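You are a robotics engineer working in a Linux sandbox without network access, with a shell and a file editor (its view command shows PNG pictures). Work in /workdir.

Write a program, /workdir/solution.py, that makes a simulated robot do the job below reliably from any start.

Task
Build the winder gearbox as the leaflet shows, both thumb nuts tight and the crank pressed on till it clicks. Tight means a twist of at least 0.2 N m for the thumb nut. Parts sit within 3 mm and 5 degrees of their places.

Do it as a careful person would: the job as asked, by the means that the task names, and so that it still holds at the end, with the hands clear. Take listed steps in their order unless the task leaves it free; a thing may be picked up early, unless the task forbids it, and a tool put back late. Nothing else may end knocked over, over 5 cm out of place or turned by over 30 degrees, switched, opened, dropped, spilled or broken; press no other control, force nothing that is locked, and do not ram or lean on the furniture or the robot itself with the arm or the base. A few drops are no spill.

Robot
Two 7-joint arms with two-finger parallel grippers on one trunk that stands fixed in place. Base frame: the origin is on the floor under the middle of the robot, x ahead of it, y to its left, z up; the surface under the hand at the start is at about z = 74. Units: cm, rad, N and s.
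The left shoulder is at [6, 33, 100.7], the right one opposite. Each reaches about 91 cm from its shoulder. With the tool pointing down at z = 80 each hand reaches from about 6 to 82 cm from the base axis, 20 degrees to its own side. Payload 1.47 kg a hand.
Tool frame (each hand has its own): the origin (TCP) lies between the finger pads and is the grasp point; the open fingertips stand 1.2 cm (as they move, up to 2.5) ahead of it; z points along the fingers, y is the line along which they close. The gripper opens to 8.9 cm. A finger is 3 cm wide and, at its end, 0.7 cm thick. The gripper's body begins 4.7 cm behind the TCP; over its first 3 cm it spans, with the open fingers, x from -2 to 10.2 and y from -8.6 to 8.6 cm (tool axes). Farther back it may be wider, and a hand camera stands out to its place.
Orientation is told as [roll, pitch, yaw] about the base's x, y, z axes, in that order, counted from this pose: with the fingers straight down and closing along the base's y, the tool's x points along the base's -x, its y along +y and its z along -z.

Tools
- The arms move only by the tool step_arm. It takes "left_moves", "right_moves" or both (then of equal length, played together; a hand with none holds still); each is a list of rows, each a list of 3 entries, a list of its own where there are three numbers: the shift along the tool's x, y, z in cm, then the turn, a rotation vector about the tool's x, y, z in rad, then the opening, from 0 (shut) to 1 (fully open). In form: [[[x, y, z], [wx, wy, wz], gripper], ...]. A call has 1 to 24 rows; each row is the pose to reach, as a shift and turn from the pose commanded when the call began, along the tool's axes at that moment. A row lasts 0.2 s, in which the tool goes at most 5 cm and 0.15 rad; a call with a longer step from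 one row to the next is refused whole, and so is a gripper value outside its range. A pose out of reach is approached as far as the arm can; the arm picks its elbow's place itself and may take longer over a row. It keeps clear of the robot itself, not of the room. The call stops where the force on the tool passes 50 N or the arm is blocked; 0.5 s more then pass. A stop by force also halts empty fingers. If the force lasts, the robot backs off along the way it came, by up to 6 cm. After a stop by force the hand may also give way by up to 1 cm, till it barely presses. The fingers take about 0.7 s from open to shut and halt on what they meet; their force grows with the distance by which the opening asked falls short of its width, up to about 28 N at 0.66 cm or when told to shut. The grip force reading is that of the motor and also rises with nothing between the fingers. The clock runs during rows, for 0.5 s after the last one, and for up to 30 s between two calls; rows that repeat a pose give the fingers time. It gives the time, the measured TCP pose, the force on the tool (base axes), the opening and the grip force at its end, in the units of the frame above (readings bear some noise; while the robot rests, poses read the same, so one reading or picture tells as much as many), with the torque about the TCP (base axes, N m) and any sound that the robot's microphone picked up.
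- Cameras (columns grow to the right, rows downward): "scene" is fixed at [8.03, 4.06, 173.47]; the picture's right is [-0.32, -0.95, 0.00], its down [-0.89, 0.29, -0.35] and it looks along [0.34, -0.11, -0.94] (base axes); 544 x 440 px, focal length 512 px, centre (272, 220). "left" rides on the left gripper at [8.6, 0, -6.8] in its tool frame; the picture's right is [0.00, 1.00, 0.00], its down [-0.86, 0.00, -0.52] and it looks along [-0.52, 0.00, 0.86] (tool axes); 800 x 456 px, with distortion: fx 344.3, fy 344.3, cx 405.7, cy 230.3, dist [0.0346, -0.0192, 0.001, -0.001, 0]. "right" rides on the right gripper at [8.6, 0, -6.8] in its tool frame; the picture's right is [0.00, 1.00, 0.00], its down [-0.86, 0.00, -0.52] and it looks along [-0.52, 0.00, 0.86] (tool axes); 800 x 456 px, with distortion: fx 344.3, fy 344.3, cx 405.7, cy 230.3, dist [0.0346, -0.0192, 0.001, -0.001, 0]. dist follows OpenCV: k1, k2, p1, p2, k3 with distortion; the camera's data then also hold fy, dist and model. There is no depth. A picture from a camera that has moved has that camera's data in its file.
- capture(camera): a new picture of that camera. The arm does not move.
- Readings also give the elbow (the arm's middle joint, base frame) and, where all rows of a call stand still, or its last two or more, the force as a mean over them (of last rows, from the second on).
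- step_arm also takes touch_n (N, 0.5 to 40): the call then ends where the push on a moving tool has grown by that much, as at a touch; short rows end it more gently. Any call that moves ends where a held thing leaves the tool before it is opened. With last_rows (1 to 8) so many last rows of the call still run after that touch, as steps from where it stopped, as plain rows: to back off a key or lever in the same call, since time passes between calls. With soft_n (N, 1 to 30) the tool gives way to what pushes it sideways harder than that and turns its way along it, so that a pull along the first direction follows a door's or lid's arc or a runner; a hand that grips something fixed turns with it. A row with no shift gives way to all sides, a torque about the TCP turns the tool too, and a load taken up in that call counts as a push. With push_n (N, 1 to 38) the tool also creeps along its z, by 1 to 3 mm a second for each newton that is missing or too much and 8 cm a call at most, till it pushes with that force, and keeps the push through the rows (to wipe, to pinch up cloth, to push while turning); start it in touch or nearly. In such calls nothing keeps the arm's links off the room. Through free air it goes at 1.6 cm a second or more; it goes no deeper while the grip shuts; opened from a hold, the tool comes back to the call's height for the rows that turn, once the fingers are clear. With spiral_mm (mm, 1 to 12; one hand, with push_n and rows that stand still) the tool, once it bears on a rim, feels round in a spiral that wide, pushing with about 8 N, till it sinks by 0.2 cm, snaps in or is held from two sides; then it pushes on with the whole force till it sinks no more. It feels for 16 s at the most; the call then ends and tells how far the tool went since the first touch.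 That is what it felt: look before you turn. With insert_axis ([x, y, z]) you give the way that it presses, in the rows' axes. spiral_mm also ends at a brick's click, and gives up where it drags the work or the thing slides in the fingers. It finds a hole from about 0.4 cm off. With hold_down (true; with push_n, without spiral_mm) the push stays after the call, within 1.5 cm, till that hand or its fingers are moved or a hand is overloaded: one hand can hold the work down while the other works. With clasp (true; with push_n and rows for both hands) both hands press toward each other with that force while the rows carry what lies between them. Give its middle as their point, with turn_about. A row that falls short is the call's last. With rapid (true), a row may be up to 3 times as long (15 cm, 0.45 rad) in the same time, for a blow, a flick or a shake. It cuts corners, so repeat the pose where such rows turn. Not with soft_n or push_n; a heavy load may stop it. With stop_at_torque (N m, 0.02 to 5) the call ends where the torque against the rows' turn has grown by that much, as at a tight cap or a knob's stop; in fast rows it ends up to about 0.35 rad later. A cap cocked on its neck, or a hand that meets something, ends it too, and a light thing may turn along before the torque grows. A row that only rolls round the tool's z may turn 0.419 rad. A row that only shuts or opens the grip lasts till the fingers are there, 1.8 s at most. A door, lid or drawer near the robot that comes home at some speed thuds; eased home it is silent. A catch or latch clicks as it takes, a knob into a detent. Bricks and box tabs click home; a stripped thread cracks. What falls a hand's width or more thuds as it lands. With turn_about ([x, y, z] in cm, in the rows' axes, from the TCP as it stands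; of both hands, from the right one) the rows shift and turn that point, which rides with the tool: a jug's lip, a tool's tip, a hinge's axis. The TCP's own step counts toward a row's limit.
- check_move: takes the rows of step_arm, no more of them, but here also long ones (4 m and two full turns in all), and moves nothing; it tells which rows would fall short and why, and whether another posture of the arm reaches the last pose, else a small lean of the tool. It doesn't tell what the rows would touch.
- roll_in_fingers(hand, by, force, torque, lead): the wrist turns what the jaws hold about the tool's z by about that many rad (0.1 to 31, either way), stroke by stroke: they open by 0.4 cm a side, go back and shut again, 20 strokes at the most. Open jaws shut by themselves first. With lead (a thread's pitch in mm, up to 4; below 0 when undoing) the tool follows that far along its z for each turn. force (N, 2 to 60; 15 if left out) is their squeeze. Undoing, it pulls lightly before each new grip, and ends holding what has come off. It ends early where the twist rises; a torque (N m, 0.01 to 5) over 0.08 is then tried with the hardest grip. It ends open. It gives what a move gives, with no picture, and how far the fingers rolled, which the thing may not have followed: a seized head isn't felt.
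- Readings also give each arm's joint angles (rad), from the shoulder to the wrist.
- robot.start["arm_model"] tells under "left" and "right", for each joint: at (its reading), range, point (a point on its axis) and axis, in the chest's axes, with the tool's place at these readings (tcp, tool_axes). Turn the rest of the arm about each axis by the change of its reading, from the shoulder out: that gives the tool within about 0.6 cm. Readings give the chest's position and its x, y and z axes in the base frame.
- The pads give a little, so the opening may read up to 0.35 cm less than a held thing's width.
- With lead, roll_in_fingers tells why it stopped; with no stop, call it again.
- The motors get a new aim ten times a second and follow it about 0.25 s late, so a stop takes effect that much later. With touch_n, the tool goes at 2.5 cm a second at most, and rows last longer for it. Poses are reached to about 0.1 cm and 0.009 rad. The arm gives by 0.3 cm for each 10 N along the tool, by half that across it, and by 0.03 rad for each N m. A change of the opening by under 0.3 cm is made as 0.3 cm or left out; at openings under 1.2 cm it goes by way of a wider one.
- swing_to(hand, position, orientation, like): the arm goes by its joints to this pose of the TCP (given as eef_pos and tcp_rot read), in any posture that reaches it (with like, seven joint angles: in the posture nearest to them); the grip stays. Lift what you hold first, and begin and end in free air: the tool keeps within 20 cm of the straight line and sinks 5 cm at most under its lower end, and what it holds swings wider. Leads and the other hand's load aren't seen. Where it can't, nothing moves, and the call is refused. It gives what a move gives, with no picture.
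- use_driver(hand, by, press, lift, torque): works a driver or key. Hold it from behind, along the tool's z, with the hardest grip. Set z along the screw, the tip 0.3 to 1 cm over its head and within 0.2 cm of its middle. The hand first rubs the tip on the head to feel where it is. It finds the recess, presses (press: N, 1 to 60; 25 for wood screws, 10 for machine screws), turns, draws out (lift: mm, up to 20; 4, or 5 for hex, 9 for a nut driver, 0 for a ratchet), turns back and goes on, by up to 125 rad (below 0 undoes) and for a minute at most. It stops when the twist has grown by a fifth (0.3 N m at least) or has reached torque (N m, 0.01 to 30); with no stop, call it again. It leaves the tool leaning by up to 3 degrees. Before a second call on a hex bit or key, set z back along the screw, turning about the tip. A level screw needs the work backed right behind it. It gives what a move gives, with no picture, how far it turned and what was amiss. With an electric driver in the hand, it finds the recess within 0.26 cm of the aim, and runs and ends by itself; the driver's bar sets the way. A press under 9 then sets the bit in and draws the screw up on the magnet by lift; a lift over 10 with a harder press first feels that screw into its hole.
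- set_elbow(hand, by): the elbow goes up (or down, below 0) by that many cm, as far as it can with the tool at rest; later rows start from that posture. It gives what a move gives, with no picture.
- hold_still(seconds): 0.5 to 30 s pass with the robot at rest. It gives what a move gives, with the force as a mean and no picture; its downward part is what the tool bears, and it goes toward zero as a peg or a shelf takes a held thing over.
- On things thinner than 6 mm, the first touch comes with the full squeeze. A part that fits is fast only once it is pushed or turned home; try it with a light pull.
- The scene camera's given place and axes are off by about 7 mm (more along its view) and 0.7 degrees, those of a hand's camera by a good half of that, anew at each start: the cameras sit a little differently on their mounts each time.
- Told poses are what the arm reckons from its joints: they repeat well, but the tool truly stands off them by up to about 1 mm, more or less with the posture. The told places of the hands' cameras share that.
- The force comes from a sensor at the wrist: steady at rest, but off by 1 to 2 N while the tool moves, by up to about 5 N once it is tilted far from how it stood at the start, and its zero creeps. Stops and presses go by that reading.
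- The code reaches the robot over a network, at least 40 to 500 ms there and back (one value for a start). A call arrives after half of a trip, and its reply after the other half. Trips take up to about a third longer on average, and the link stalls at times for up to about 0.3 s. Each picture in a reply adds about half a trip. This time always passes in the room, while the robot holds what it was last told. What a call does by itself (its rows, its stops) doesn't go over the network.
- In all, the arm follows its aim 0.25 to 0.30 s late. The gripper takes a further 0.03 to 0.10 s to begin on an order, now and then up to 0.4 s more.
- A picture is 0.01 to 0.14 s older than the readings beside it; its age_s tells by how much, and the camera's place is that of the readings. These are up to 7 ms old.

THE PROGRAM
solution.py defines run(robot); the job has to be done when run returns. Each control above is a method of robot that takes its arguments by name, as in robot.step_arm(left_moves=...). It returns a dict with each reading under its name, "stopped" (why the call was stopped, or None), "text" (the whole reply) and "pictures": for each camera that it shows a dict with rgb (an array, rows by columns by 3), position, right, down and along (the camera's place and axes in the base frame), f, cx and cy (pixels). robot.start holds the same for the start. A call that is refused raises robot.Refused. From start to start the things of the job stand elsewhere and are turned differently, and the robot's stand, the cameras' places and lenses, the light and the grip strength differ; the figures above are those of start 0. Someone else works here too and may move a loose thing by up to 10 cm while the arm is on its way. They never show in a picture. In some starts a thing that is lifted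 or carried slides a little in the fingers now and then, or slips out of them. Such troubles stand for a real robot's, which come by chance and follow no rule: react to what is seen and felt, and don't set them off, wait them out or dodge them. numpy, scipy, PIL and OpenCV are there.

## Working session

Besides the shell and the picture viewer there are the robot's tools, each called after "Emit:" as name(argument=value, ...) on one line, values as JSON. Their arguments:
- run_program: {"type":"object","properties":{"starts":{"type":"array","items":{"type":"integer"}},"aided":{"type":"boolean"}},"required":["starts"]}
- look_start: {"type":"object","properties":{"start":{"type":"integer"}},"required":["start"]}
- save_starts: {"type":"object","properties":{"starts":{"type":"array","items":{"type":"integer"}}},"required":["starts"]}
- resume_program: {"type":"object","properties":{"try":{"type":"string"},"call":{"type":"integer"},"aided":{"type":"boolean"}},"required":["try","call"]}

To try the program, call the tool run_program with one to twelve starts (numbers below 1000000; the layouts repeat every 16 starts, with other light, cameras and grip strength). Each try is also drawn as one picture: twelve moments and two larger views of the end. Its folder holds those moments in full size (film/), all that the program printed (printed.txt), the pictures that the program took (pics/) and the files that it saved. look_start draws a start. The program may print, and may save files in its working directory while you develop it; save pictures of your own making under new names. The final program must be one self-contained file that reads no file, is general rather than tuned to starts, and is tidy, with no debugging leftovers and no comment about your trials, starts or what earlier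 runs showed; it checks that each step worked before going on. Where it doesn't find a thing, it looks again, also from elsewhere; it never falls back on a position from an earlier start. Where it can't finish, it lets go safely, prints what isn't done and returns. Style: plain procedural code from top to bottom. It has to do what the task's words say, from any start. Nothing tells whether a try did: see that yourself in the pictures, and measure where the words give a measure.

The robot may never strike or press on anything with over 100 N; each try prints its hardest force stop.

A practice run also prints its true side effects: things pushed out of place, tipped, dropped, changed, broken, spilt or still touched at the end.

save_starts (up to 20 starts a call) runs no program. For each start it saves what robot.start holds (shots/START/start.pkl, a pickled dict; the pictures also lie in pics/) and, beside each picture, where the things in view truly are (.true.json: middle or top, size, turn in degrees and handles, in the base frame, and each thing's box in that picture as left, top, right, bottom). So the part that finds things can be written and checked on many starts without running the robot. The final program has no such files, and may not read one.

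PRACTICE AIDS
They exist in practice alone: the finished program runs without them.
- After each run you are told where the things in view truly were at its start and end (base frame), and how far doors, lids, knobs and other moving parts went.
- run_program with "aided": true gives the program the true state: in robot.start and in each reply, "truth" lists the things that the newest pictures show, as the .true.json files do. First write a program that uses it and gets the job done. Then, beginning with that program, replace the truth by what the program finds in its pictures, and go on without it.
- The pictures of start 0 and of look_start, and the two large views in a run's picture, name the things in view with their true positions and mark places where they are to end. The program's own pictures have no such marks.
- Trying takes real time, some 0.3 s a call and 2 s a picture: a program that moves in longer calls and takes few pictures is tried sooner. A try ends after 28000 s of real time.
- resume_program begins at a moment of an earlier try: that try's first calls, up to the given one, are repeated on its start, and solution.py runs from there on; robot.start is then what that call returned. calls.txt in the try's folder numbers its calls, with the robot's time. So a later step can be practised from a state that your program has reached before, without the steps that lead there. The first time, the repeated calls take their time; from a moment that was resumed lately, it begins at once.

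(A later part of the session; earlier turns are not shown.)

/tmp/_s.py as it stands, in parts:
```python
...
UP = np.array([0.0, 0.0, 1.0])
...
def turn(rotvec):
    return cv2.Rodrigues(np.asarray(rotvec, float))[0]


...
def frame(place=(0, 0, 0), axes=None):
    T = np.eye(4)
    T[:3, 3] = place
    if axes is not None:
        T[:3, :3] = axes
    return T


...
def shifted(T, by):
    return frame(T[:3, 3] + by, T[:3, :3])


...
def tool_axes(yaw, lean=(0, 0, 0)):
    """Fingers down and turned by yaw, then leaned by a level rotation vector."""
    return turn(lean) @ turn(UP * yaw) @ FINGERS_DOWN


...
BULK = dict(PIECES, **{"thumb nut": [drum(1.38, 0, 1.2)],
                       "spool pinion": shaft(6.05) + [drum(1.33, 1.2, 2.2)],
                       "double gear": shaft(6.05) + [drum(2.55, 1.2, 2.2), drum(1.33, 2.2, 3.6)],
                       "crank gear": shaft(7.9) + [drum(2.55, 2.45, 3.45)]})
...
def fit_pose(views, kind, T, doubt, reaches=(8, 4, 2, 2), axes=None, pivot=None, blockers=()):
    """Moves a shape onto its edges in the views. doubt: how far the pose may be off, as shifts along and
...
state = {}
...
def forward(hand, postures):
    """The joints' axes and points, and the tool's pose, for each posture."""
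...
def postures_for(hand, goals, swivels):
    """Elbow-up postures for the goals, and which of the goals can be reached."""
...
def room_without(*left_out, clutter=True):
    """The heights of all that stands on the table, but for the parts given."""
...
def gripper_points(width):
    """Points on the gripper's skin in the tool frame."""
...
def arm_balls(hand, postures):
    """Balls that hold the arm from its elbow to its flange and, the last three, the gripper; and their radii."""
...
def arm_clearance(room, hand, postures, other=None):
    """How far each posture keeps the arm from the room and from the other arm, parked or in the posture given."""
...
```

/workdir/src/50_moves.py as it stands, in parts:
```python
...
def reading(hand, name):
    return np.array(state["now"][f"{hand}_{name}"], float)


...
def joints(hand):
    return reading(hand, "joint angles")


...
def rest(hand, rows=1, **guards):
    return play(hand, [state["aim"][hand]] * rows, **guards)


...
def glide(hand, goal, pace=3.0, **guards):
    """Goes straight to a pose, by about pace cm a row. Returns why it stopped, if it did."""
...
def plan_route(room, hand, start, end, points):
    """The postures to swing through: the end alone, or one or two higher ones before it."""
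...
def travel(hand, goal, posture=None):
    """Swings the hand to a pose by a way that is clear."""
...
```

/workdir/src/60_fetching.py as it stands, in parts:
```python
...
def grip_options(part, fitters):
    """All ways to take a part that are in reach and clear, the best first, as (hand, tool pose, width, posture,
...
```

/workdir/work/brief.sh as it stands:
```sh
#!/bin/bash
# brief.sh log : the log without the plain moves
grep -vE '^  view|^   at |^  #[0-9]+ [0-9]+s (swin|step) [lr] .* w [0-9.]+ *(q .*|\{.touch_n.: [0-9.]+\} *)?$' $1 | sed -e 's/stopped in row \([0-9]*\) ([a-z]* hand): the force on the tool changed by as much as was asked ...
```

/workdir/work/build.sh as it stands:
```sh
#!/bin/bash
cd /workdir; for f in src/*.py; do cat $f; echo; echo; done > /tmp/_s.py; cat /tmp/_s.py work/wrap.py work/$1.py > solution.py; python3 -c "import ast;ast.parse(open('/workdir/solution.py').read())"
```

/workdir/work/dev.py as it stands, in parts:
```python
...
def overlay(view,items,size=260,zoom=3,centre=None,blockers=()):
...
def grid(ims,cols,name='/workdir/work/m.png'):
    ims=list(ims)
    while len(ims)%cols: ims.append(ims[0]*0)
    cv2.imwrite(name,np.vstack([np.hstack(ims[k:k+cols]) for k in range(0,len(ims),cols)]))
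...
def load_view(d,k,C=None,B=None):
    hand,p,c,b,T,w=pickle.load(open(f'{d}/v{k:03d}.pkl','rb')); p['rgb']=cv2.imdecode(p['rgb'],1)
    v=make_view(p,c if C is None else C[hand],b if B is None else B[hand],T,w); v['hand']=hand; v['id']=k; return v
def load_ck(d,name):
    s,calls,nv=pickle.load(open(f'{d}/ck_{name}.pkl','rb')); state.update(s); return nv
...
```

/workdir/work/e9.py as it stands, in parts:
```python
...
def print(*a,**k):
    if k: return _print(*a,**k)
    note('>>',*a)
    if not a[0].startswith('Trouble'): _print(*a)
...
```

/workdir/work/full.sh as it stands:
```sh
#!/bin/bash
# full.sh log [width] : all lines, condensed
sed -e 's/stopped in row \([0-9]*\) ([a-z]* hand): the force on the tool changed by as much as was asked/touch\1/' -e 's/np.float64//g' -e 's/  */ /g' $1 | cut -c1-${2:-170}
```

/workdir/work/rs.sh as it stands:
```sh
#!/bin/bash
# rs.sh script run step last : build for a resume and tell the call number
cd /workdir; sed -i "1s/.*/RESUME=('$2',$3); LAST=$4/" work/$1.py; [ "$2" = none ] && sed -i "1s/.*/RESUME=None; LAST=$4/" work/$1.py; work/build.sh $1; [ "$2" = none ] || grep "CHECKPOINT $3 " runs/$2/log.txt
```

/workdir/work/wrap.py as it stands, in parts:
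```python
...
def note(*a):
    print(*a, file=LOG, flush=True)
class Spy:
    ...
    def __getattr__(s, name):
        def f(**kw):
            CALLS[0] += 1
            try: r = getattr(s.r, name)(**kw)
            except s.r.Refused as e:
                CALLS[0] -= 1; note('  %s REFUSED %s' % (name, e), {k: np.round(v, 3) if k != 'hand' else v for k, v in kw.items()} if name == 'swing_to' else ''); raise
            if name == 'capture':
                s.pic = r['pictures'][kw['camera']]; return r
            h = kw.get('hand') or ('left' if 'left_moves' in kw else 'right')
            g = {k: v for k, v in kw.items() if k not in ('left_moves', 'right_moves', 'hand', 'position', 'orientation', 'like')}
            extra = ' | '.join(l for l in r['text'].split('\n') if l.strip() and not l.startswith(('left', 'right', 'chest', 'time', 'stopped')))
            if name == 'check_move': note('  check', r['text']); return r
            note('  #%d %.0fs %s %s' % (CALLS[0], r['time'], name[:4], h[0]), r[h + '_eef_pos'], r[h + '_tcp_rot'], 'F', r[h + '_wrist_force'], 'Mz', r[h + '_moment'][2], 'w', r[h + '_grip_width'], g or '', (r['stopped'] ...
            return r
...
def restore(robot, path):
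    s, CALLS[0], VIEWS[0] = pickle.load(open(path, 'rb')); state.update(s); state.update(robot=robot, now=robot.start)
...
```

```bash
cd /workdir; for n in 1 2 3 4 5 6; do echo "== $n"; grep -E "^>>|CHECKPOINT|CPU" runs/022_start$n/log.txt | sed -e 's/CHECKPOINT \([a-z0-9]*\) call.*/[\1]/' -e 's/>> Trouble: //' | tr '\n' ' ' | cut -c1-900; echo; done; work/brief.sh runs/022_start2/log.txt 150 | sed -n '/CHECKPOINT 8/,$p' | head -42
```

```text
== 1
[0] [1] [2] [3] [4] [5] the crank gear has slipped out of the fingers. [6] [7] [8] the base is not to be seen. the base is not to be seen. the base is not to be seen. the plate has slipped out of the fingers. the plate is not where it was. the plate is not where it was. the plate has slipped out of the fingers. the plate is not where it was. the plate is not where it was. the plate is not where it was. the plate is not where it was. the base is not to be seen. >> Not fitted: plate, bearing, bearing, bearing, thumb nut, thumb nut, crank. [end] CPU 64.132173859 

== 2
[0] [1] [2] [3] [4] [5] [6] [7] [8] the base is not to be seen. the base is not to be seen. the base is not to be seen. the base is not to be seen. the base is not to be seen. the base is not to be seen. the base is not to be seen. the base is not to be seen. the base is not to be seen. the base is not to be seen. the base is not to be seen. the base is not to be seen. >> Not fitted: plate, bearing, bearing, bearing, thumb nut, thumb nut, crank. [end] CPU 61.36876859 

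== 3
[0] [1] [2] [3] [4] [5] [6] [7] [8] the base is not to be seen. the base is not to be seen. the base is not to be seen. the base is not to be seen. the base is not to be seen. [9] [10] [11] [12] [13] the fingers met something at the thumb nut. the fingers met something at the thumb nut. the fingers met something at the thumb nut. the fingers met something at the thumb nut. the fingers met something at the thumb nut. [14] >> The gearbox is built: both thumb nuts are tight and the crank has clicked. [end] CPU 59.168295321 

== 4
[0] [1] [2] [3] [4] [5] [6] [7] [8] the base is not to be seen. the base is not to be seen. the base is not to be seen. the base is not to be seen. the base is not to be seen. the base is not to be seen. the base is not to be seen. the base is not to be seen. the base is not to be seen. the base is not to be seen. the base is not to be seen. the base is not to be seen. >> Not fitted: plate, bearing, bearing, bearing, thumb nut, thumb nut, crank. [end] CPU 65.448501312 

== 5
[0] [1] the right hand was stopped on its way. [2] [3] [4] [5] [6] [7] [8] the base is not to be seen. the base is not to be seen. the base is not to be seen. the base is not to be seen. the base is not to be seen. the base is not to be seen. the plate has slipped out of the fingers. no plate is to be had. no plate is to be had. no plate is to be had. no plate is to be had. no plate is to be had. >> Not fitted: plate, bearing, bearing, bearing, thumb nut, thumb nut, crank. [end] CPU 36.980900201 

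== 6
[0] [1] [2] [3] [4] [5] [6] [7] [8] the plate is not where it was. the plate does not go in. the plate does not go in. the plate does not go in. the base is not to be seen. the base is not to be seen. the base is not to be seen. the base is not to be seen. the base is not to be seen. the base is not to be seen. the base is not to be seen. the base is not to be seen. >> Not fitted: plate, bearing, bearing, bearing, thumb nut, thumb nut, crank. [end] CPU 79.193823843 

CHECKPOINT 8 call 245
PICK plate [48.771 3.412 74. ] [0. 0. 1.] 1.565 right fit 1.5651239892076805 [-0. 0. 0.]
FIT plate [0. 0. 6.] right
 held was [0.018 0. 2.541] [-0. 0. -1.] 3.142 tool-aim [-0.009 -0.014 0.003]
 fit plate 0.77 [ 0.061 -0.017 2.541] [ 0. 0. -1.] 3.141
 fit plate 0.82 [ 0.008 -0.011 2.596] [ 0.005 -0. -1. ] -3.14
 held now [ 0.061 -0.017 2.541] [ 0. 0. -1.] 3.141
>> Trouble: the base is not to be seen.
FIT plate [0. 0. 6.] right
 held was [ 0.061 -0.017 2.541] [ 0. 0. -1.] 3.141 tool-aim [-0.043 0.038 0.01 ]
 fit plate 0.75 [ 0.064 -0.008 2.542] [ 0. 0. -1.] 3.141
 fit plate 0.85 [-0.003 -0.003 2.608] [ 0.005 -0. -1. ] -3.14
 held now [ 0.064 -0.008 2.542] [ 0. 0. -1.] 3.141
>> Trouble: the base is not to be seen.
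FIT plate [0. 0. 6.] right
 held was [ 0.064 -0.008 2.542] [ 0. 0. -1.] 3.141 tool-aim [-0.065 0.047 -0. ]
 fit plate 0.74 [ 0.064 -0.004 2.543] [ 0.001 0. -1. ] 3.141
 fit plate 0.84 [-0.005 0. 2.61 ] [ 0.005 -0. -1. ] -3.139
 held now [ 0.064 -0.004 2.543] [ 0.001 0. -1. ] 3.141
>> Trouble: the base is not to be seen.
PUT DOWN
 held was [ 0.064 -0.004 2.543] [ 0.001 0. -1. ] 3.141 tool-aim [-0.022 0.051 0.025]
 fit plate 0.77 [0.066 0.001 2.545] [ 0.001 0. -1. ] 3.141
 fit plate 0.84 [-0.014 0.006 2.621] [ 0.006 -0. -1. ] -3.141
 held now [0.066 0.001 2.545] [ 0.001 0. -1. ] 3.141
 #297 580s step r [41.0, 18.06, 76.57] [0.0, 0.0, 2.091] F [0.2, -0.4, 0.2] Mz -0.02 w 4.4 {'touch_n': 2} touch10 
PICK plate [41. 18. 74.] [0. 0. 1.] 2.094 right fit 2.0943951023931953 [0. 0. 0.]
FIT plate [0. 0. 6.] right
 held was [-0.014 -0. 2.541] [ 0. 0. -1.] 3.142 tool-aim [-0.004 0.097 0.039]
 fit plate 0.77 [ 0.003 -0.004 2.541] [ 0. -0. -1.] -3.14
 fit plate 0.83 [-0.047 0.001 2.585] [ 0.004 -0. -1. ] -3.138
 held now [ 0.003 -0.004 2.541] [ 0. -0. -1.] -3.14
>> Trouble: the base is not to be seen.
FIT plate [0. 0. 6.] right
 held was [ 0.003 -0.004 2.541] [ 0. -0. -1.] -3.14 tool-aim [-0.035 0.037 0.004]
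 fit plate 0.75 [ 0.008 -0.006 2.542] [ 0.001 -0. -1. ] -3.14
 fit plate 0.82 [-0.044 0.002 2.59 ] [ 0.005 -0. -1. ] -3.138
 held now [ 0.008 -0.006 2.542] [ 0.001 -0. -1. ] -3.14
>> Trouble: the base is not to be seen.
FIT plate [0. 0. 6.] right
 held was [ 0.008 -0.006 2.542] [ 0.001 -0. -1. ] -3.14 tool-aim [-0.094 -0.011 -0.009]
 fit plate 0.75 [ 0.009 -0.005 2.543] [ 0.001 0. -1. ] -3.139
```

```bash
cd /workdir; cat > /tmp/a.py <<'E'
exec(open('/workdir/work/dev.py').read())
ims=[]
for n in (1,2,4,5):
    d=f'runs/022_start{n}'; k=load_ck(d,'8')
    v=load_view(d,k+3); h=v['hand']
    P=v['tool']@frame((0,0,2.54),turn(UP*np.pi)@np.diag([1,-1,-1.]))
    bl=[(p["pose"], BULK[p["kind"]]) for p in state["parts"] if p["placed"]]+[(P,BULK['plate'])]
    print(n,h,v['pose'][:3,3]-state['base'][:3,3],fit_pose([v],'base',state['base by'][h],(0.2, 0.2, 0, 0, 0, 0.01), (10, 5, 2, 2), blockers=bl)[1:])
    ims.append(overlay(v,[('base',state['base by'][h])],size=800,zoom=1,centre=(400,400),blockers=bl)[:456])
grid(ims,2)
E
python3 /tmp/a.py
```

```text
1 left [-6.475 -8.278 19.321] (np.float64(1.0), 32)
2 right [-6.318 -8.539 19.513] (np.float64(1.0), 29)
4 left [-6.412  8.231 19.574] (np.float64(0.9705882352941176), 34)
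5 left [-6.243 -8.292 19.427] (np.float64(1.0), 32)
```

View /workdir/work/m.png

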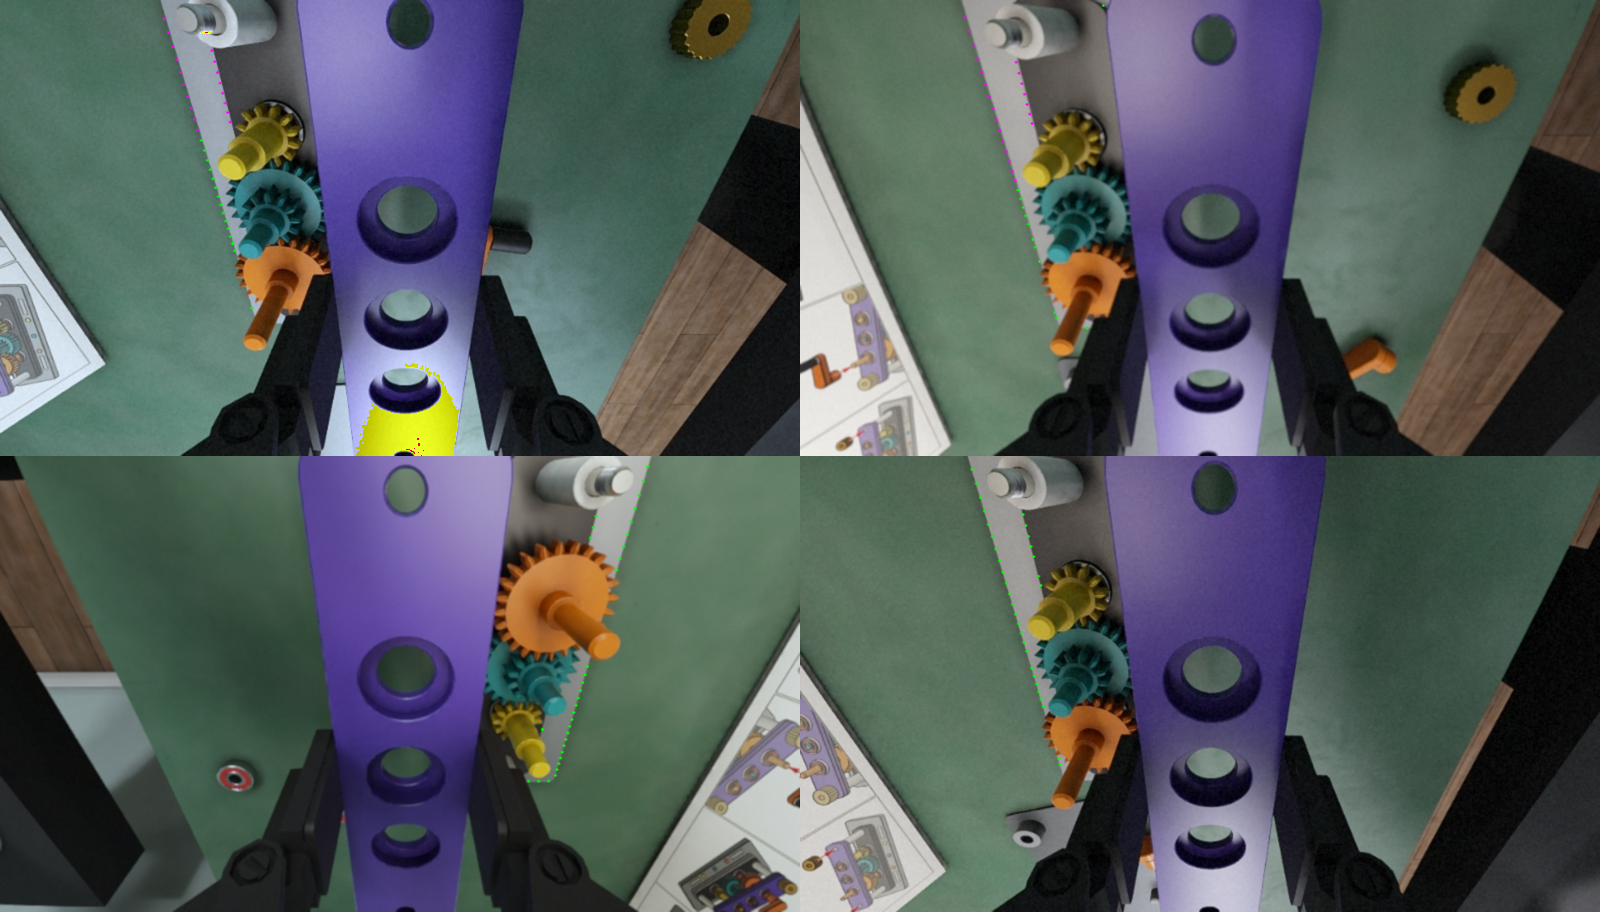

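```bash
cd /workdir; work/full.sh runs/022_start1/log.txt 200 | grep -B4 "slipped out" | sed 's/ q \[.*//' | cut -c1-230; echo; work/full.sh runs/022_start5/log.txt 260 | grep -B4 -A2 -E "slipped out|stopped on its" | cut -c1-260; echo;  work/full.sh runs/022_start3/log.txt 160 | grep -B9 -m1 "met something"| sed 's/ q \[.*//'
```

```text
 #175 345s step l [64.97, 17.39, 81.5] [-0.002, 0.002, -1.742] F [0.0, -0.2, -0.2] Mz 0.01 w 0.97 
 #176 347s step l [64.95, 17.44, 89.97] [-0.002, 0.002, -1.742] F [-0.2, -0.3, -0.5] Mz 0.01 w 0.97 
FIT crank gear [-3.63 0. 1.4 ] left
 #177 349s swin l [62.64, 6.7, 90.74] [0.002, -0.004, -2.892] F [-1.4, -2.0, -0.6] Mz -0.01 w 0.0 stopped (left hand): the held thing left the tool
>> Trouble: the crank gear has slipped out of the fingers.
--
 #324 629s swin l [49.3, -12.01, 94.0] [0.004, 0.002, 3.14] F [0.2, -0.8, -0.1] Mz 0.0 w 4.41
 #325 632s swin l [49.27, -11.99, 94.09] [0.0, 0.0, -1.569] F [0.0, -1.0, -0.1] Mz 0.0 w 4.41
 view 72 left
 #327 634s swin l [49.29, -11.98, 100.08] [0.002, -0.002, -1.571] F [0.0, -0.9, 0.6] Mz 0.0 w 0.0 stopped (left hand): the held thing left the tool heard: thud
>> Trouble: the plate has slipped out of the fingers.
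--
 #373 710s step l [40.92, 24.01, 76.61] [0.003, 0.0, 2.618] F [-1.2, -0.4, 7.3] Mz 0.09 w 4.41 
 #374 712s step l [40.92, 24.05, 85.11] [0.003, -0.002, 2.618] F [0.2, -0.8, -0.5] Mz 0.0 w 4.41 
FIT plate [0. 0. 6.] left
 #375 714s swin l [50.07, 11.4, 87.91] [0.01, -0.002, 2.211] F [1.8, -1.7, 0.3] Mz 0.0 w 0.0 stopped (left hand): the held thing left the tool heard: thud
>> Trouble: the plate has slipped out of the fingers.

PICK bearing [ 49.828 -24.26 74. ] [-0. 0. 1.] 0.0 right fit 1.8325957145950769 [-0. -0. 0.]
 #63 114s swin l [32.96, 40.0, 104.02] [0.0, -0.004, -1.574] F [-0.1, 0.4, 0.0] Mz -0.01 w 1.48 q [-0.265 -0.696 0.007 2.428 0.007 1.41 1.306]
 #64 116s step r [32.97, -32.98, 104.0] [-0.002, 0.0, 1.573] F [0.1, -0.2, 0.0] Mz -0.03 w 3.91 
 #65 118s swin r [39.66, -27.73, 101.97] [0.022, -0.229, 1.709] F [-0.3, 0.4, -0.5] Mz -0.02 w 3.91 stopped (right hand): the arm was blocked the right forearm leant on something, up to 47 N | stops so far: 1 q [ 0.328 -0.454 -0.269 2.318 0.115 1.3 1.485]
>> Trouble: the right hand was stopped on its way.
PICK bearing [ 41.37 -24.466 74. ] [-0. 0. 1.] -0.0 right fit 1.8325957145933431 [-0. -0. 0.]
 #66 119s step r [39.64, -27.73, 101.97] [0.022, -0.229, 1.709] F [-0.3, 0.0, -0.6] Mz -0.03 w 3.91 stops so far: 1
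--
 view 75 left
>> Trouble: the base is not to be seen.
PUT DOWN
 #317 528s swin l [48.72, 10.11, 99.3] [-0.005, -0.014, 1.37] F [-4.1, 1.6, -2.8] Mz 0.0 w 0.0 stopped (left hand): the held thing left the tool heard: thud | stops so far: 1 q [ 0.492 0.044 0.007 1.918 -0.016 1.182 -1.267]
>> Trouble: the plate has slipped out of the fingers.
SEARCH ['plate']
 #318 530s swin l [48.78, 10.16, 93.99] [0.003, 0.002, 1.571] F [-1.0, 1.0, -0.6] Mz -0.02 w 0.0 stops so far: 1 q [ 0.487 0.079 0.002 2.026 0.003 1.038 -1.084]

 #430 841s step r [58.44, -15.27, 86.85] [-0.002, 0.0, 0.719] F [0.1, -0.2, -0.7] Mz -0.01 w 4.03 
 #431 844s swin r [45.71, -33.36, 87.79] [-0.004, -0.003, 1.634] F [0.2, -0.2, -0.4] Mz 0.01 w 4.03
 view 87 right
 at [ 45.764 -33.307 74. ] [-0. 0. 1.] 0.642
 #433 846s step r [45.82, -33.24, 79.14] [0.0, 0.0, 1.63] F [0.1, 0.5, -1.2] Mz 0.0 w 4.03 
 view 88 right
 at [ 45.745 -33.312 74. ] [0. 0. 1.] 0.652
 #435 848s step r [45.74, -33.32, 78.21] [0.0, 0.0, 1.63] F [0.0, -0.1, -0.3] Mz 0.0 w 4.03 
 #436 850s step r [46.05, -33.2, 77.74] [-0.015, 0.019, 1.639] F [0.0, -0.1, -0.4] Mz 0.0 w 4.03 {'touch_n': 3.5} stopped in row 6 (right hand): the arm was blo
>> Trouble: the fingers met something at the thumb nut.
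```

```bash
cd /workdir; grep -h "blocked" runs/022_start*/log.txt | sed -e 's/  */ /g' | cut -c1-330; cat > /tmp/a.py <<'E'
exec(open('/workdir/work/dev.py').read())
for n,ck,q in ((5,'1',[0.328,-0.454,-0.269,2.318,0.115,1.3,1.485]),):
    load_ck(f'runs/022_start{n}',ck); print(state['wall'],state['base'][:3,3],state['parked']['right'])
    b,r=arm_balls('right',q); print(np.c_[b[0],r,b[0,:,1]-r])
    b,r=arm_balls('right',state['parked']['right']); print(np.c_[b[0],r,b[0,:,1]-r][:5])
load_ck('runs/022_start3','13'); print(state['wall'],state['base'][:3,3])
E
python3 /tmp/a.py; grep -E "swin r" runs/022_start5/log.txt | sed -n '1,30p' | sed -e 's/  */ /g' -e 's/F .* w//' | tail -12;  grep -E "#431|#44[0-9].*swin" runs/022_start3/log.txt| sed -e 's/  */ /g' -e 's/F .* w//'
```

```text
 #436 850s step r [46.05, -33.2, 77.74] [-0.015, 0.019, 1.639] F [0.0, -0.1, -0.4] Mz 0.0 w 4.03 {'touch_n': 3.5} stopped in row 6 (right hand): the arm was blocked (forearm on something outside) the right forearm leant on something, up to 66 N | hardest press of base, trunk or arm so far: 64 N | stops so far: 1
 #443 858s step r [45.92, -33.2, 78.86] [-0.01, 0.023, 1.707] F [0.3, 0.0, -0.6] Mz 0.0 w 4.03 stopped in row 1 (right hand): the arm was blocked (forearm on something outside) the right forearm leant on something, up to 66 N | hardest press of base, trunk or arm so far: 65 N | stops so far: 2
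 #444 860s step r [46.1, -33.22, 78.81] [-0.019, 0.039, 1.714] F [0.5, -0.2, -0.1] Mz -0.01 w 4.03 {'touch_n': 3.5} stopped in row 4 (right hand): the arm was blocked (forearm on something outside) the right forearm leant on something, up to 60 N | hardest press of base, trunk or arm so far: 65 N | stops so far: 3
 #452 870s step r [45.94, -33.28, 78.65] [-0.021, 0.005, 0.974] F [0.0, 0.0, -0.7] Mz 0.0 w 4.03 {'touch_n': 3.5} stopped in row 2 (right hand): the arm was blocked (forearm on something outside) the right forearm leant on something, up to 58 N | hardest press of base, trunk or arm so far: 65 N | stops so far: 4
 #460 882s step r [46.0, -33.15, 78.36] [0.009, 0.026, 2.553] F [0.2, -0.2, -0.7] Mz -0.01 w 4.03 {'touch_n': 3.5} stopped in row 4 (right hand): the arm was blocked (forearm on something outside) the right forearm leant on something, up to 80 N | hardest press of base, trunk or arm so far: 78 N | stops so far: 5
 #468 893s step r [45.93, -33.23, 78.62] [-0.019, 0.0, 0.716] F [0.2, -0.1, -0.4] Mz -0.01 w 4.03 {'touch_n': 3.5} stopped in row 2 (right hand): the arm was blocked (forearm on something outside) the right forearm leant on something, up to 52 N | hardest press of base, trunk or arm so far: 78 N | stops so far: 6
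 #65 118s swin r [39.66, -27.73, 101.97] [0.022, -0.229, 1.709] F [-0.3, 0.4, -0.5] Mz -0.02 w 3.91 stopped (right hand): the arm was blocked the right forearm leant on something, up to 47 N | stops so far: 1 q [ 0.328 -0.454 -0.269 2.318 0.115 1.3 1.485]
-50.0 [48.639 -7.053 74.   ] [-0.211 -0.739  0.149  2.446  0.101  1.43   1.456]
[[ -1.42  -36.973 129.255   6.5   -43.473]
 [ -0.66  -45.879 128.206   5.5   -51.379]
 [  9.306 -42.611 133.414   5.5   -48.111]
 [ 16.372 -35.743 131.709   5.5   -41.243]
 [ 24.892 -34.697 129.005   5.5   -40.197]
 [ 33.412 -33.651 126.3     5.    -38.651]
 [ 33.726 -39.977 124.841   4.8   -44.777]
 [ 40.854 -32.603 123.35    5.    -37.603]
 [ 40.477 -31.05  116.535   4.5   -35.55 ]
 [ 40.152 -29.722 110.713   6.5   -36.222]
 [ 41.29  -38.055 108.032   3.    -41.055]
 [ 39.748 -28.058 103.411   5.    -33.058]]
[[ -9.404 -28.877 125.848   6.5   -35.377]
 [-10.307 -37.786 126.747   5.5   -43.286]
 [ -0.729 -35.103 132.927   5.5   -40.603]
 [  7.741 -30.074 131.205   5.5   -35.574]
 [ 16.593 -31.099 129.944   5.5   -36.599]]
-49.75 [58.472 -7.022 74.   ]
 #65 118s swin r [39.66, -27.73, 101.97] [0.022, -0.229, 1.709] as blocked the right forearm leant on something, up to 47 N | stops so far: 1 q [ 0.328 -0.454 -0.269 2.318 0.115 1.3 1.485]
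 #67 122s swin r [52.83, -10.47, 107.35] [0.011, 0.001, 2.107]  3.91 stops so far: 1 q [ 0.494 0.154 -0.049 1.548 0.005 1.45 1.48 ]
 #68 126s swin r [41.38, -24.43, 87.79] [-0.003, 0.0, 1.833]  3.91 stops so far: 1 q [ 2.793 0.269 -2.557 2.553 0.202 0.822 1.388]
 #76 136s swin r [43.63, -15.7, 89.4] [0.006, 0.073, 1.71]  2.51 stops so far: 1 q [ 2.257 0.272 -1.834 2.33 0.244 0.923 1.691]
 #77 138s swin r [45.66, -7.01, 87.18] [-0.003, -0.003, 1.571]  2.51 stops so far: 1 q [ 1.169 0.162 -0.604 2.169 0.126 0.838 2.059]
 #90 159s swin r [62.28, -25.24, 87.73] [0.004, 0.0, 1.571]  3.91 stops so far: 1 q [ 0.346 0.428 -0.243 1.752 0.12 0.979 1.627]
 #98 168s swin r [45.64, -3.34, 87.21] [-0.002, 0.002, 1.574]  2.55 stops so far: 1 q [ 1.079 0.22 -0.454 2.084 0.122 0.864 2.122]
 #110 188s swin r [33.05, -33.0, 103.98] [-0.002, -0.003, 1.571]  1.44 stops so far: 1 q [-0.216 -0.74 0.15 2.447 0.106 1.428 1.45 ]
 #135 232s swin r [60.22, -0.7, 89.94] [0.086, -0.52, 1.59]  2.24 stops so far: 1 q [ 0.511 0.546 -0.168 1.573 0.716 1.049 1.525]
 #143 243s swin r [45.58, -6.95, 91.64] [-0.004, 0.0, 1.576]  0.95 stops so far: 1 q [ 1.566 0.126 -1.009 2.11 0.127 0.965 2.053]
 #156 268s swin r [52.77, -10.36, 107.43] [0.01, -0.001, 2.134]  0.0 stops so far: 1 q [ 0.457 0.154 -0.009 1.545 0.002 1.454 1.457]
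 #157 270s swin r [32.95, -32.95, 104.03] [-0.003, -0.003, 1.569]  0.0 stops so far: 1 q [-0.22 -0.745 0.155 2.449 0.11 1.429 1.452]
 #431 844s swin r [45.71, -33.36, 87.79] [-0.004, -0.003, 1.634]  4.03 q [ 2.347 0.161 -2.365 2.442 0.159 0.817 1.377]
 #447 866s swin r [45.71, -33.28, 87.79] [-0.002, -0.002, 0.965]  4.03 hardest press of base, trunk or arm so far: 65 N | stops so far: 3 q [ 2.241 0.18 -2.257 2.44 0.19 0.822 2.023]
```

```bash
cd /workdir; cat > /tmp/a.py <<'E'
exec(open('/workdir/work/dev.py').read())
load_ck('runs/022_start5','1')
ql=[-0.265,-0.696,0.007,2.428,0.007,1.41,1.306]; qr=state['parked']['right']
state['now']={'left_joint angles':ql,'right_joint angles':qr}
p=[p for p in state['parts'] if p['kind']=='bearing' and np.linalg.norm(p['pose'][:2,3]-[49.8,-24.2])<1][0]
o=grip_options(p,['left','right'])[0]; print(o[0],o[1],o[4])
room=room_without()
r=plan_route(room,'right',qr,o[4],gripper_points(3.9)); print(r)
Q=np.linspace(qr,r[0],12); print(np.c_[Q,arm_clearance(room,'right',Q,ql),forward('right',Q)[2][:,:3,3]])
E
python3 /tmp/a.py
sed -i "s/\*(\['q', np.array(r\[h + '_joint angles'\])\] if name == 'swing_to' else \[\]))/'q', np.array(r[h + '_joint angles']))/" work/wrap.py
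cat > work/e10.py <<'E'
RESUME=('022_start3',13); LAST=0
def run(robot):
    robot=Spy(robot); restore(robot,'/workdir/runs/%s/ck_%d.pkl'%RESUME)
    h='right'; room=room_without()
    def tell(): q=joints(h); note('   swivel %.2f clearance %.1f'%(forward(h,q)[0][0,3,2],arm_clearance(room,h,q)[0]),reading(h,'elbow'))
    try:
        for xy,sw in (((45.7,-33.3),-0.25),((45.7,-33.3),-0.55),((45.7,-20),-0.25),((60,-33),-0.4),((38,-25),-0.4)):
            g=frame(xy+(95,),tool_axes(1.63)); q=postures_for(h,g,sw)[0][0]; note('CASE',xy,sw,q)
            travel(h,g,q); tell()
            for k in range(6):
                if arm_clearance(room,h,joints(h))[0]<1.2: break
                if k<3: glide(h,shifted(state['aim'][h],-3.5*UP))
                elif k==3: rest(h,6)
                else: glide(h,shifted(state['aim'][h],-0.5*UP),0.05)
                tell()
    except Exception: note(traceback.format_exc())
E
work/rs.sh e10 022_start3 13 0
```

```text
2.4645906880503823 right [ 1.34   0.11  -1.157  2.263  0.135  0.839  1.404]
[array([ 0.564, -0.35 , -0.452,  2.276,  0.116,  1.238,  1.497]), array([ 1.34 ,  0.11 , -1.157,  2.263,  0.135,  0.839,  1.404])]
[[ -0.211  -0.739   0.149   2.446   0.101   1.43    1.456   6.62   32.999 -32.999 103.999]
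 [ -0.141  -0.704   0.094   2.431   0.102   1.413   1.459   5.155  33.86  -32.316 104.022]
 [ -0.07   -0.669   0.04    2.415   0.104   1.395   1.463   3.729  34.719 -31.639 103.962]
 [  0.     -0.633  -0.015   2.4     0.105   1.378   1.467   2.444  35.575 -30.962 103.818]
 [  0.071  -0.598  -0.069   2.384   0.107   1.36    1.471   1.309  36.428 -30.285 103.589]
 [  0.141  -0.562  -0.124   2.369   0.108   1.343   1.474   0.327  37.274 -29.603 103.274]
 [  0.212  -0.527  -0.179   2.353   0.109   1.325   1.478  -0.497  38.113 -28.916 102.877]
 [  0.282  -0.492  -0.233   2.338   0.111   1.308   1.482  -1.161  38.939 -28.222 102.401]
 [  0.353  -0.456  -0.288   2.322   0.112   1.29    1.485  -1.665  39.751 -27.524 101.853]
 [  0.423  -0.421  -0.342   2.307   0.114   1.273   1.489  -2.009  40.545 -26.82  101.241]
 [  0.494  -0.386  -0.397   2.291   0.115   1.256   1.493  -2.196  41.319 -26.115 100.574]
 [  0.564  -0.35   -0.452   2.276   0.116   1.238   1.497  -2.23   42.071 -25.41   99.864]]
CHECKPOINT 13 call 429
```

```bash
cd /workdir; ls; ls runs | tail -5; wc -l src/*.py; cat work/rs.sh work/build.sh work/wrap.py work/e9.py work/e10.py
```

```text
pics
runs
shots
solution.py
src
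start0
work
022_start2
022_start3
022_start4
022_start5
022_start6
   94 src/10_geometry.py
  108 src/20_shapes.py
  237 src/30_views.py
  156 src/35_finding.py
   75 src/40_arm.py
   85 src/45_room.py
  190 src/50_moves.py
  182 src/55_survey.py
  365 src/60_fetching.py
  265 src/70_fitting.py
 1757 total
#!/bin/bash
# rs.sh script run step last : build for a resume and tell the call number
cd /workdir; sed -i "1s/.*/RESUME=('$2',$3); LAST=$4/" work/$1.py; [ "$2" = none ] && sed -i "1s/.*/RESUME=None; LAST=$4/" work/$1.py; work/build.sh $1; [ "$2" = none ] || grep "CHECKPOINT $3 " runs/$2/log.txt
#!/bin/bash
cd /workdir; for f in src/*.py; do cat $f; echo; echo; done > /tmp/_s.py; cat /tmp/_s.py work/wrap.py work/$1.py > solution.py; python3 -c "import ast;ast.parse(open('/workdir/solution.py').read())"
# ---- development wrapper: logs, pictures, checkpoints ----
import pickle, time as _time, traceback
np.set_printoptions(precision=3, suppress=True, linewidth=220)
LOG = open('log.txt', 'w'); CALLS = [0]; VIEWS = [0]
def note(*a):
    print(*a, file=LOG, flush=True)
class Spy:
    def __init__(s, robot): s.r = robot; s.Refused = robot.Refused; s.start = robot.start
    def __getattr__(s, name):
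        def f(**kw):
            CALLS[0] += 1
            try: r = getattr(s.r, name)(**kw)
            except s.r.Refused as e:
                CALLS[0] -= 1; note('  %s REFUSED %s' % (name, e), {k: np.round(v, 3) if k != 'hand' else v for k, v in kw.items()} if name == 'swing_to' else ''); raise
            if name == 'capture':
                s.pic = r['pictures'][kw['camera']]; return r
            h = kw.get('hand') or ('left' if 'left_moves' in kw else 'right')
            g = {k: v for k, v in kw.items() if k not in ('left_moves', 'right_moves', 'hand', 'position', 'orientation', 'like')}
            extra = ' | '.join(l for l in r['text'].split('\n') if l.strip() and not l.startswith(('left', 'right', 'chest', 'time', 'stopped')))
            if name == 'check_move': note('  check', r['text']); return r
            note('  #%d %.0fs %s %s' % (CALLS[0], r['time'], name[:4], h[0]), r[h + '_eef_pos'], r[h + '_tcp_rot'], 'F', r[h + '_wrist_force'], 'Mz', r[h + '_moment'][2], 'w', r[h + '_grip_width'], g or '', (r['stopped'] or '').split('; the commanded')[0], extra[:260], 'q', np.array(r[h + '_joint angles']))
            return r
        return f
_look = look
def look(hand):
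    v = _look(hand); VIEWS[0] += 1; v['id'] = VIEWS[0]
    p = dict(state['robot'].pic); p['rgb'] = cv2.imencode('.png', p['rgb'])[1]
    pickle.dump((hand, p, state['correction'][hand], state['balance'][hand], v['tool'], v['width']), open('v%03d.pkl' % VIEWS[0], 'wb'))
    note('  view', VIEWS[0], hand)
    return v
def rel(T): return (T[:3, 3], T[:3, 2], round(float(heading(T[:3, 0])), 3))
def spy_on(name, before=None, after=None):
    f = globals()[name]
    def g(*a, **k):
        b = before(*a, **k) if before else None
        r = f(*a, **k)
        if after: after(b, r, *a, **k)
        return r
    globals()[name] = g
spy_on('fit_in_view', None, lambda b, r, view, kind, T, *a, **k: note('     fit', kind, round(r[1], 2), *rel(inverse(view['tool']) @ r[0])))
spy_on('see_held', lambda h, v: note('   held was', *rel(state['held'][h]['pose']), 'tool-aim', (v['tool'] - state['aim'][h])[:3, 3]), lambda b, r, h, v: note('   held now', *rel(state['held'][h]['pose'])))
spy_on('move_base', lambda c: note('   base moves', (c @ state['base'] - state['base'])[:2, 3], round(rotvec_of(c[:3, :3])[2], 4)))
spy_on('pick_up', lambda p, h, g, w, q, s: note('PICK', p['kind'], *rel(p['pose']), h, s, *yaw_and_lean(g[:3, :3])))
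spy_on('check_place', None, lambda b, r, p, v: note('   at', *rel(p['pose'])))
spy_on('bring_over', lambda h, p, e: note('FIT', state['held'][h]['part']['kind'], p, h), lambda b, r, *a: note('   goal', r[:3, 3]))
spy_on('feel_top', None, lambda b, r, *a, **k: note('   TOP off', round(r, 3)))
spy_on('put_down', lambda *a: note('PUT DOWN')); spy_on('hand_over', lambda *a: note('HAND OVER'))
spy_on('search', lambda: lost_parts() and note('SEARCH', [p['kind'] for p in lost_parts()]))
def checkpoint(name):
    pickle.dump(({k: v for k, v in state.items() if k not in ('robot', 'now')}, CALLS[0], VIEWS[0]), open('ck_%s.pkl' % name, 'wb'))
    note('CHECKPOINT', name, 'call', CALLS[0])
def restore(robot, path):
    s, CALLS[0], VIEWS[0] = pickle.load(open(path, 'rb')); state.update(s); state.update(robot=robot, now=robot.start)
def tell_parts():
    for p in state['parts']:
        T = p['pose']
        note('   ', p['kind'], None if T is None else (apply(T, (body_of(p['kind']).min(0) + body_of(p['kind']).max(0)) / 2), round(np.degrees(np.arccos(min(1, T[2, 2]))))))
RESUME=None; LAST=15
_run, _install, _begin, _survey, ALL = run, install, begin, survey, list(STEPS)
SEEN=set()
def install(*step):
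    k=ALL.index(step)
    if k not in SEEN: SEEN.add(k); checkpoint(str(k))
    return _install(*step)
def survey():
    if not RESUME: _survey(); tell_parts()
def begin(robot):
    if RESUME: restore(robot,'/workdir/runs/%s/ck_%d.pkl'%RESUME); state.setdefault('heard','')
    else: _begin(robot)
_print=print
def print(*a,**k):
    if k: return _print(*a,**k)
    note('>>',*a)
    if not a[0].startswith('Trouble'): _print(*a)
def run(robot):
    STEPS[:]=ALL[RESUME[1] if RESUME else 0:LAST]
    try: _run(Spy(robot)); checkpoint('end'); note('CPU',_time.process_time())
    except Exception: note(traceback.format_exc()); _print('CRASH')
RESUME=('022_start3',13); LAST=0
def run(robot):
    robot=Spy(robot); restore(robot,'/workdir/runs/%s/ck_%d.pkl'%RESUME)
    h='right'; room=room_without()
    def tell(): q=joints(h); note('   swivel %.2f clearance %.1f'%(forward(h,q)[0][0,3,2],arm_clearance(room,h,q)[0]),reading(h,'elbow'))
    try:
        for xy,sw in (((45.7,-33.3),-0.25),((45.7,-33.3),-0.55),((45.7,-20),-0.25),((60,-33),-0.4),((38,-25),-0.4)):
            g=frame(xy+(95,),tool_axes(1.63)); q=postures_for(h,g,sw)[0][0]; note('CASE',xy,sw,q)
            travel(h,g,q); tell()
            for k in range(6):
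                if arm_clearance(room,h,joints(h))[0]<1.2: break
                if k<3: glide(h,shifted(state['aim'][h],-3.5*UP))
                elif k==3: rest(h,6)
                else: glide(h,shifted(state['aim'][h],-0.5*UP),0.05)
                tell()
    except Exception: note(traceback.format_exc())
```

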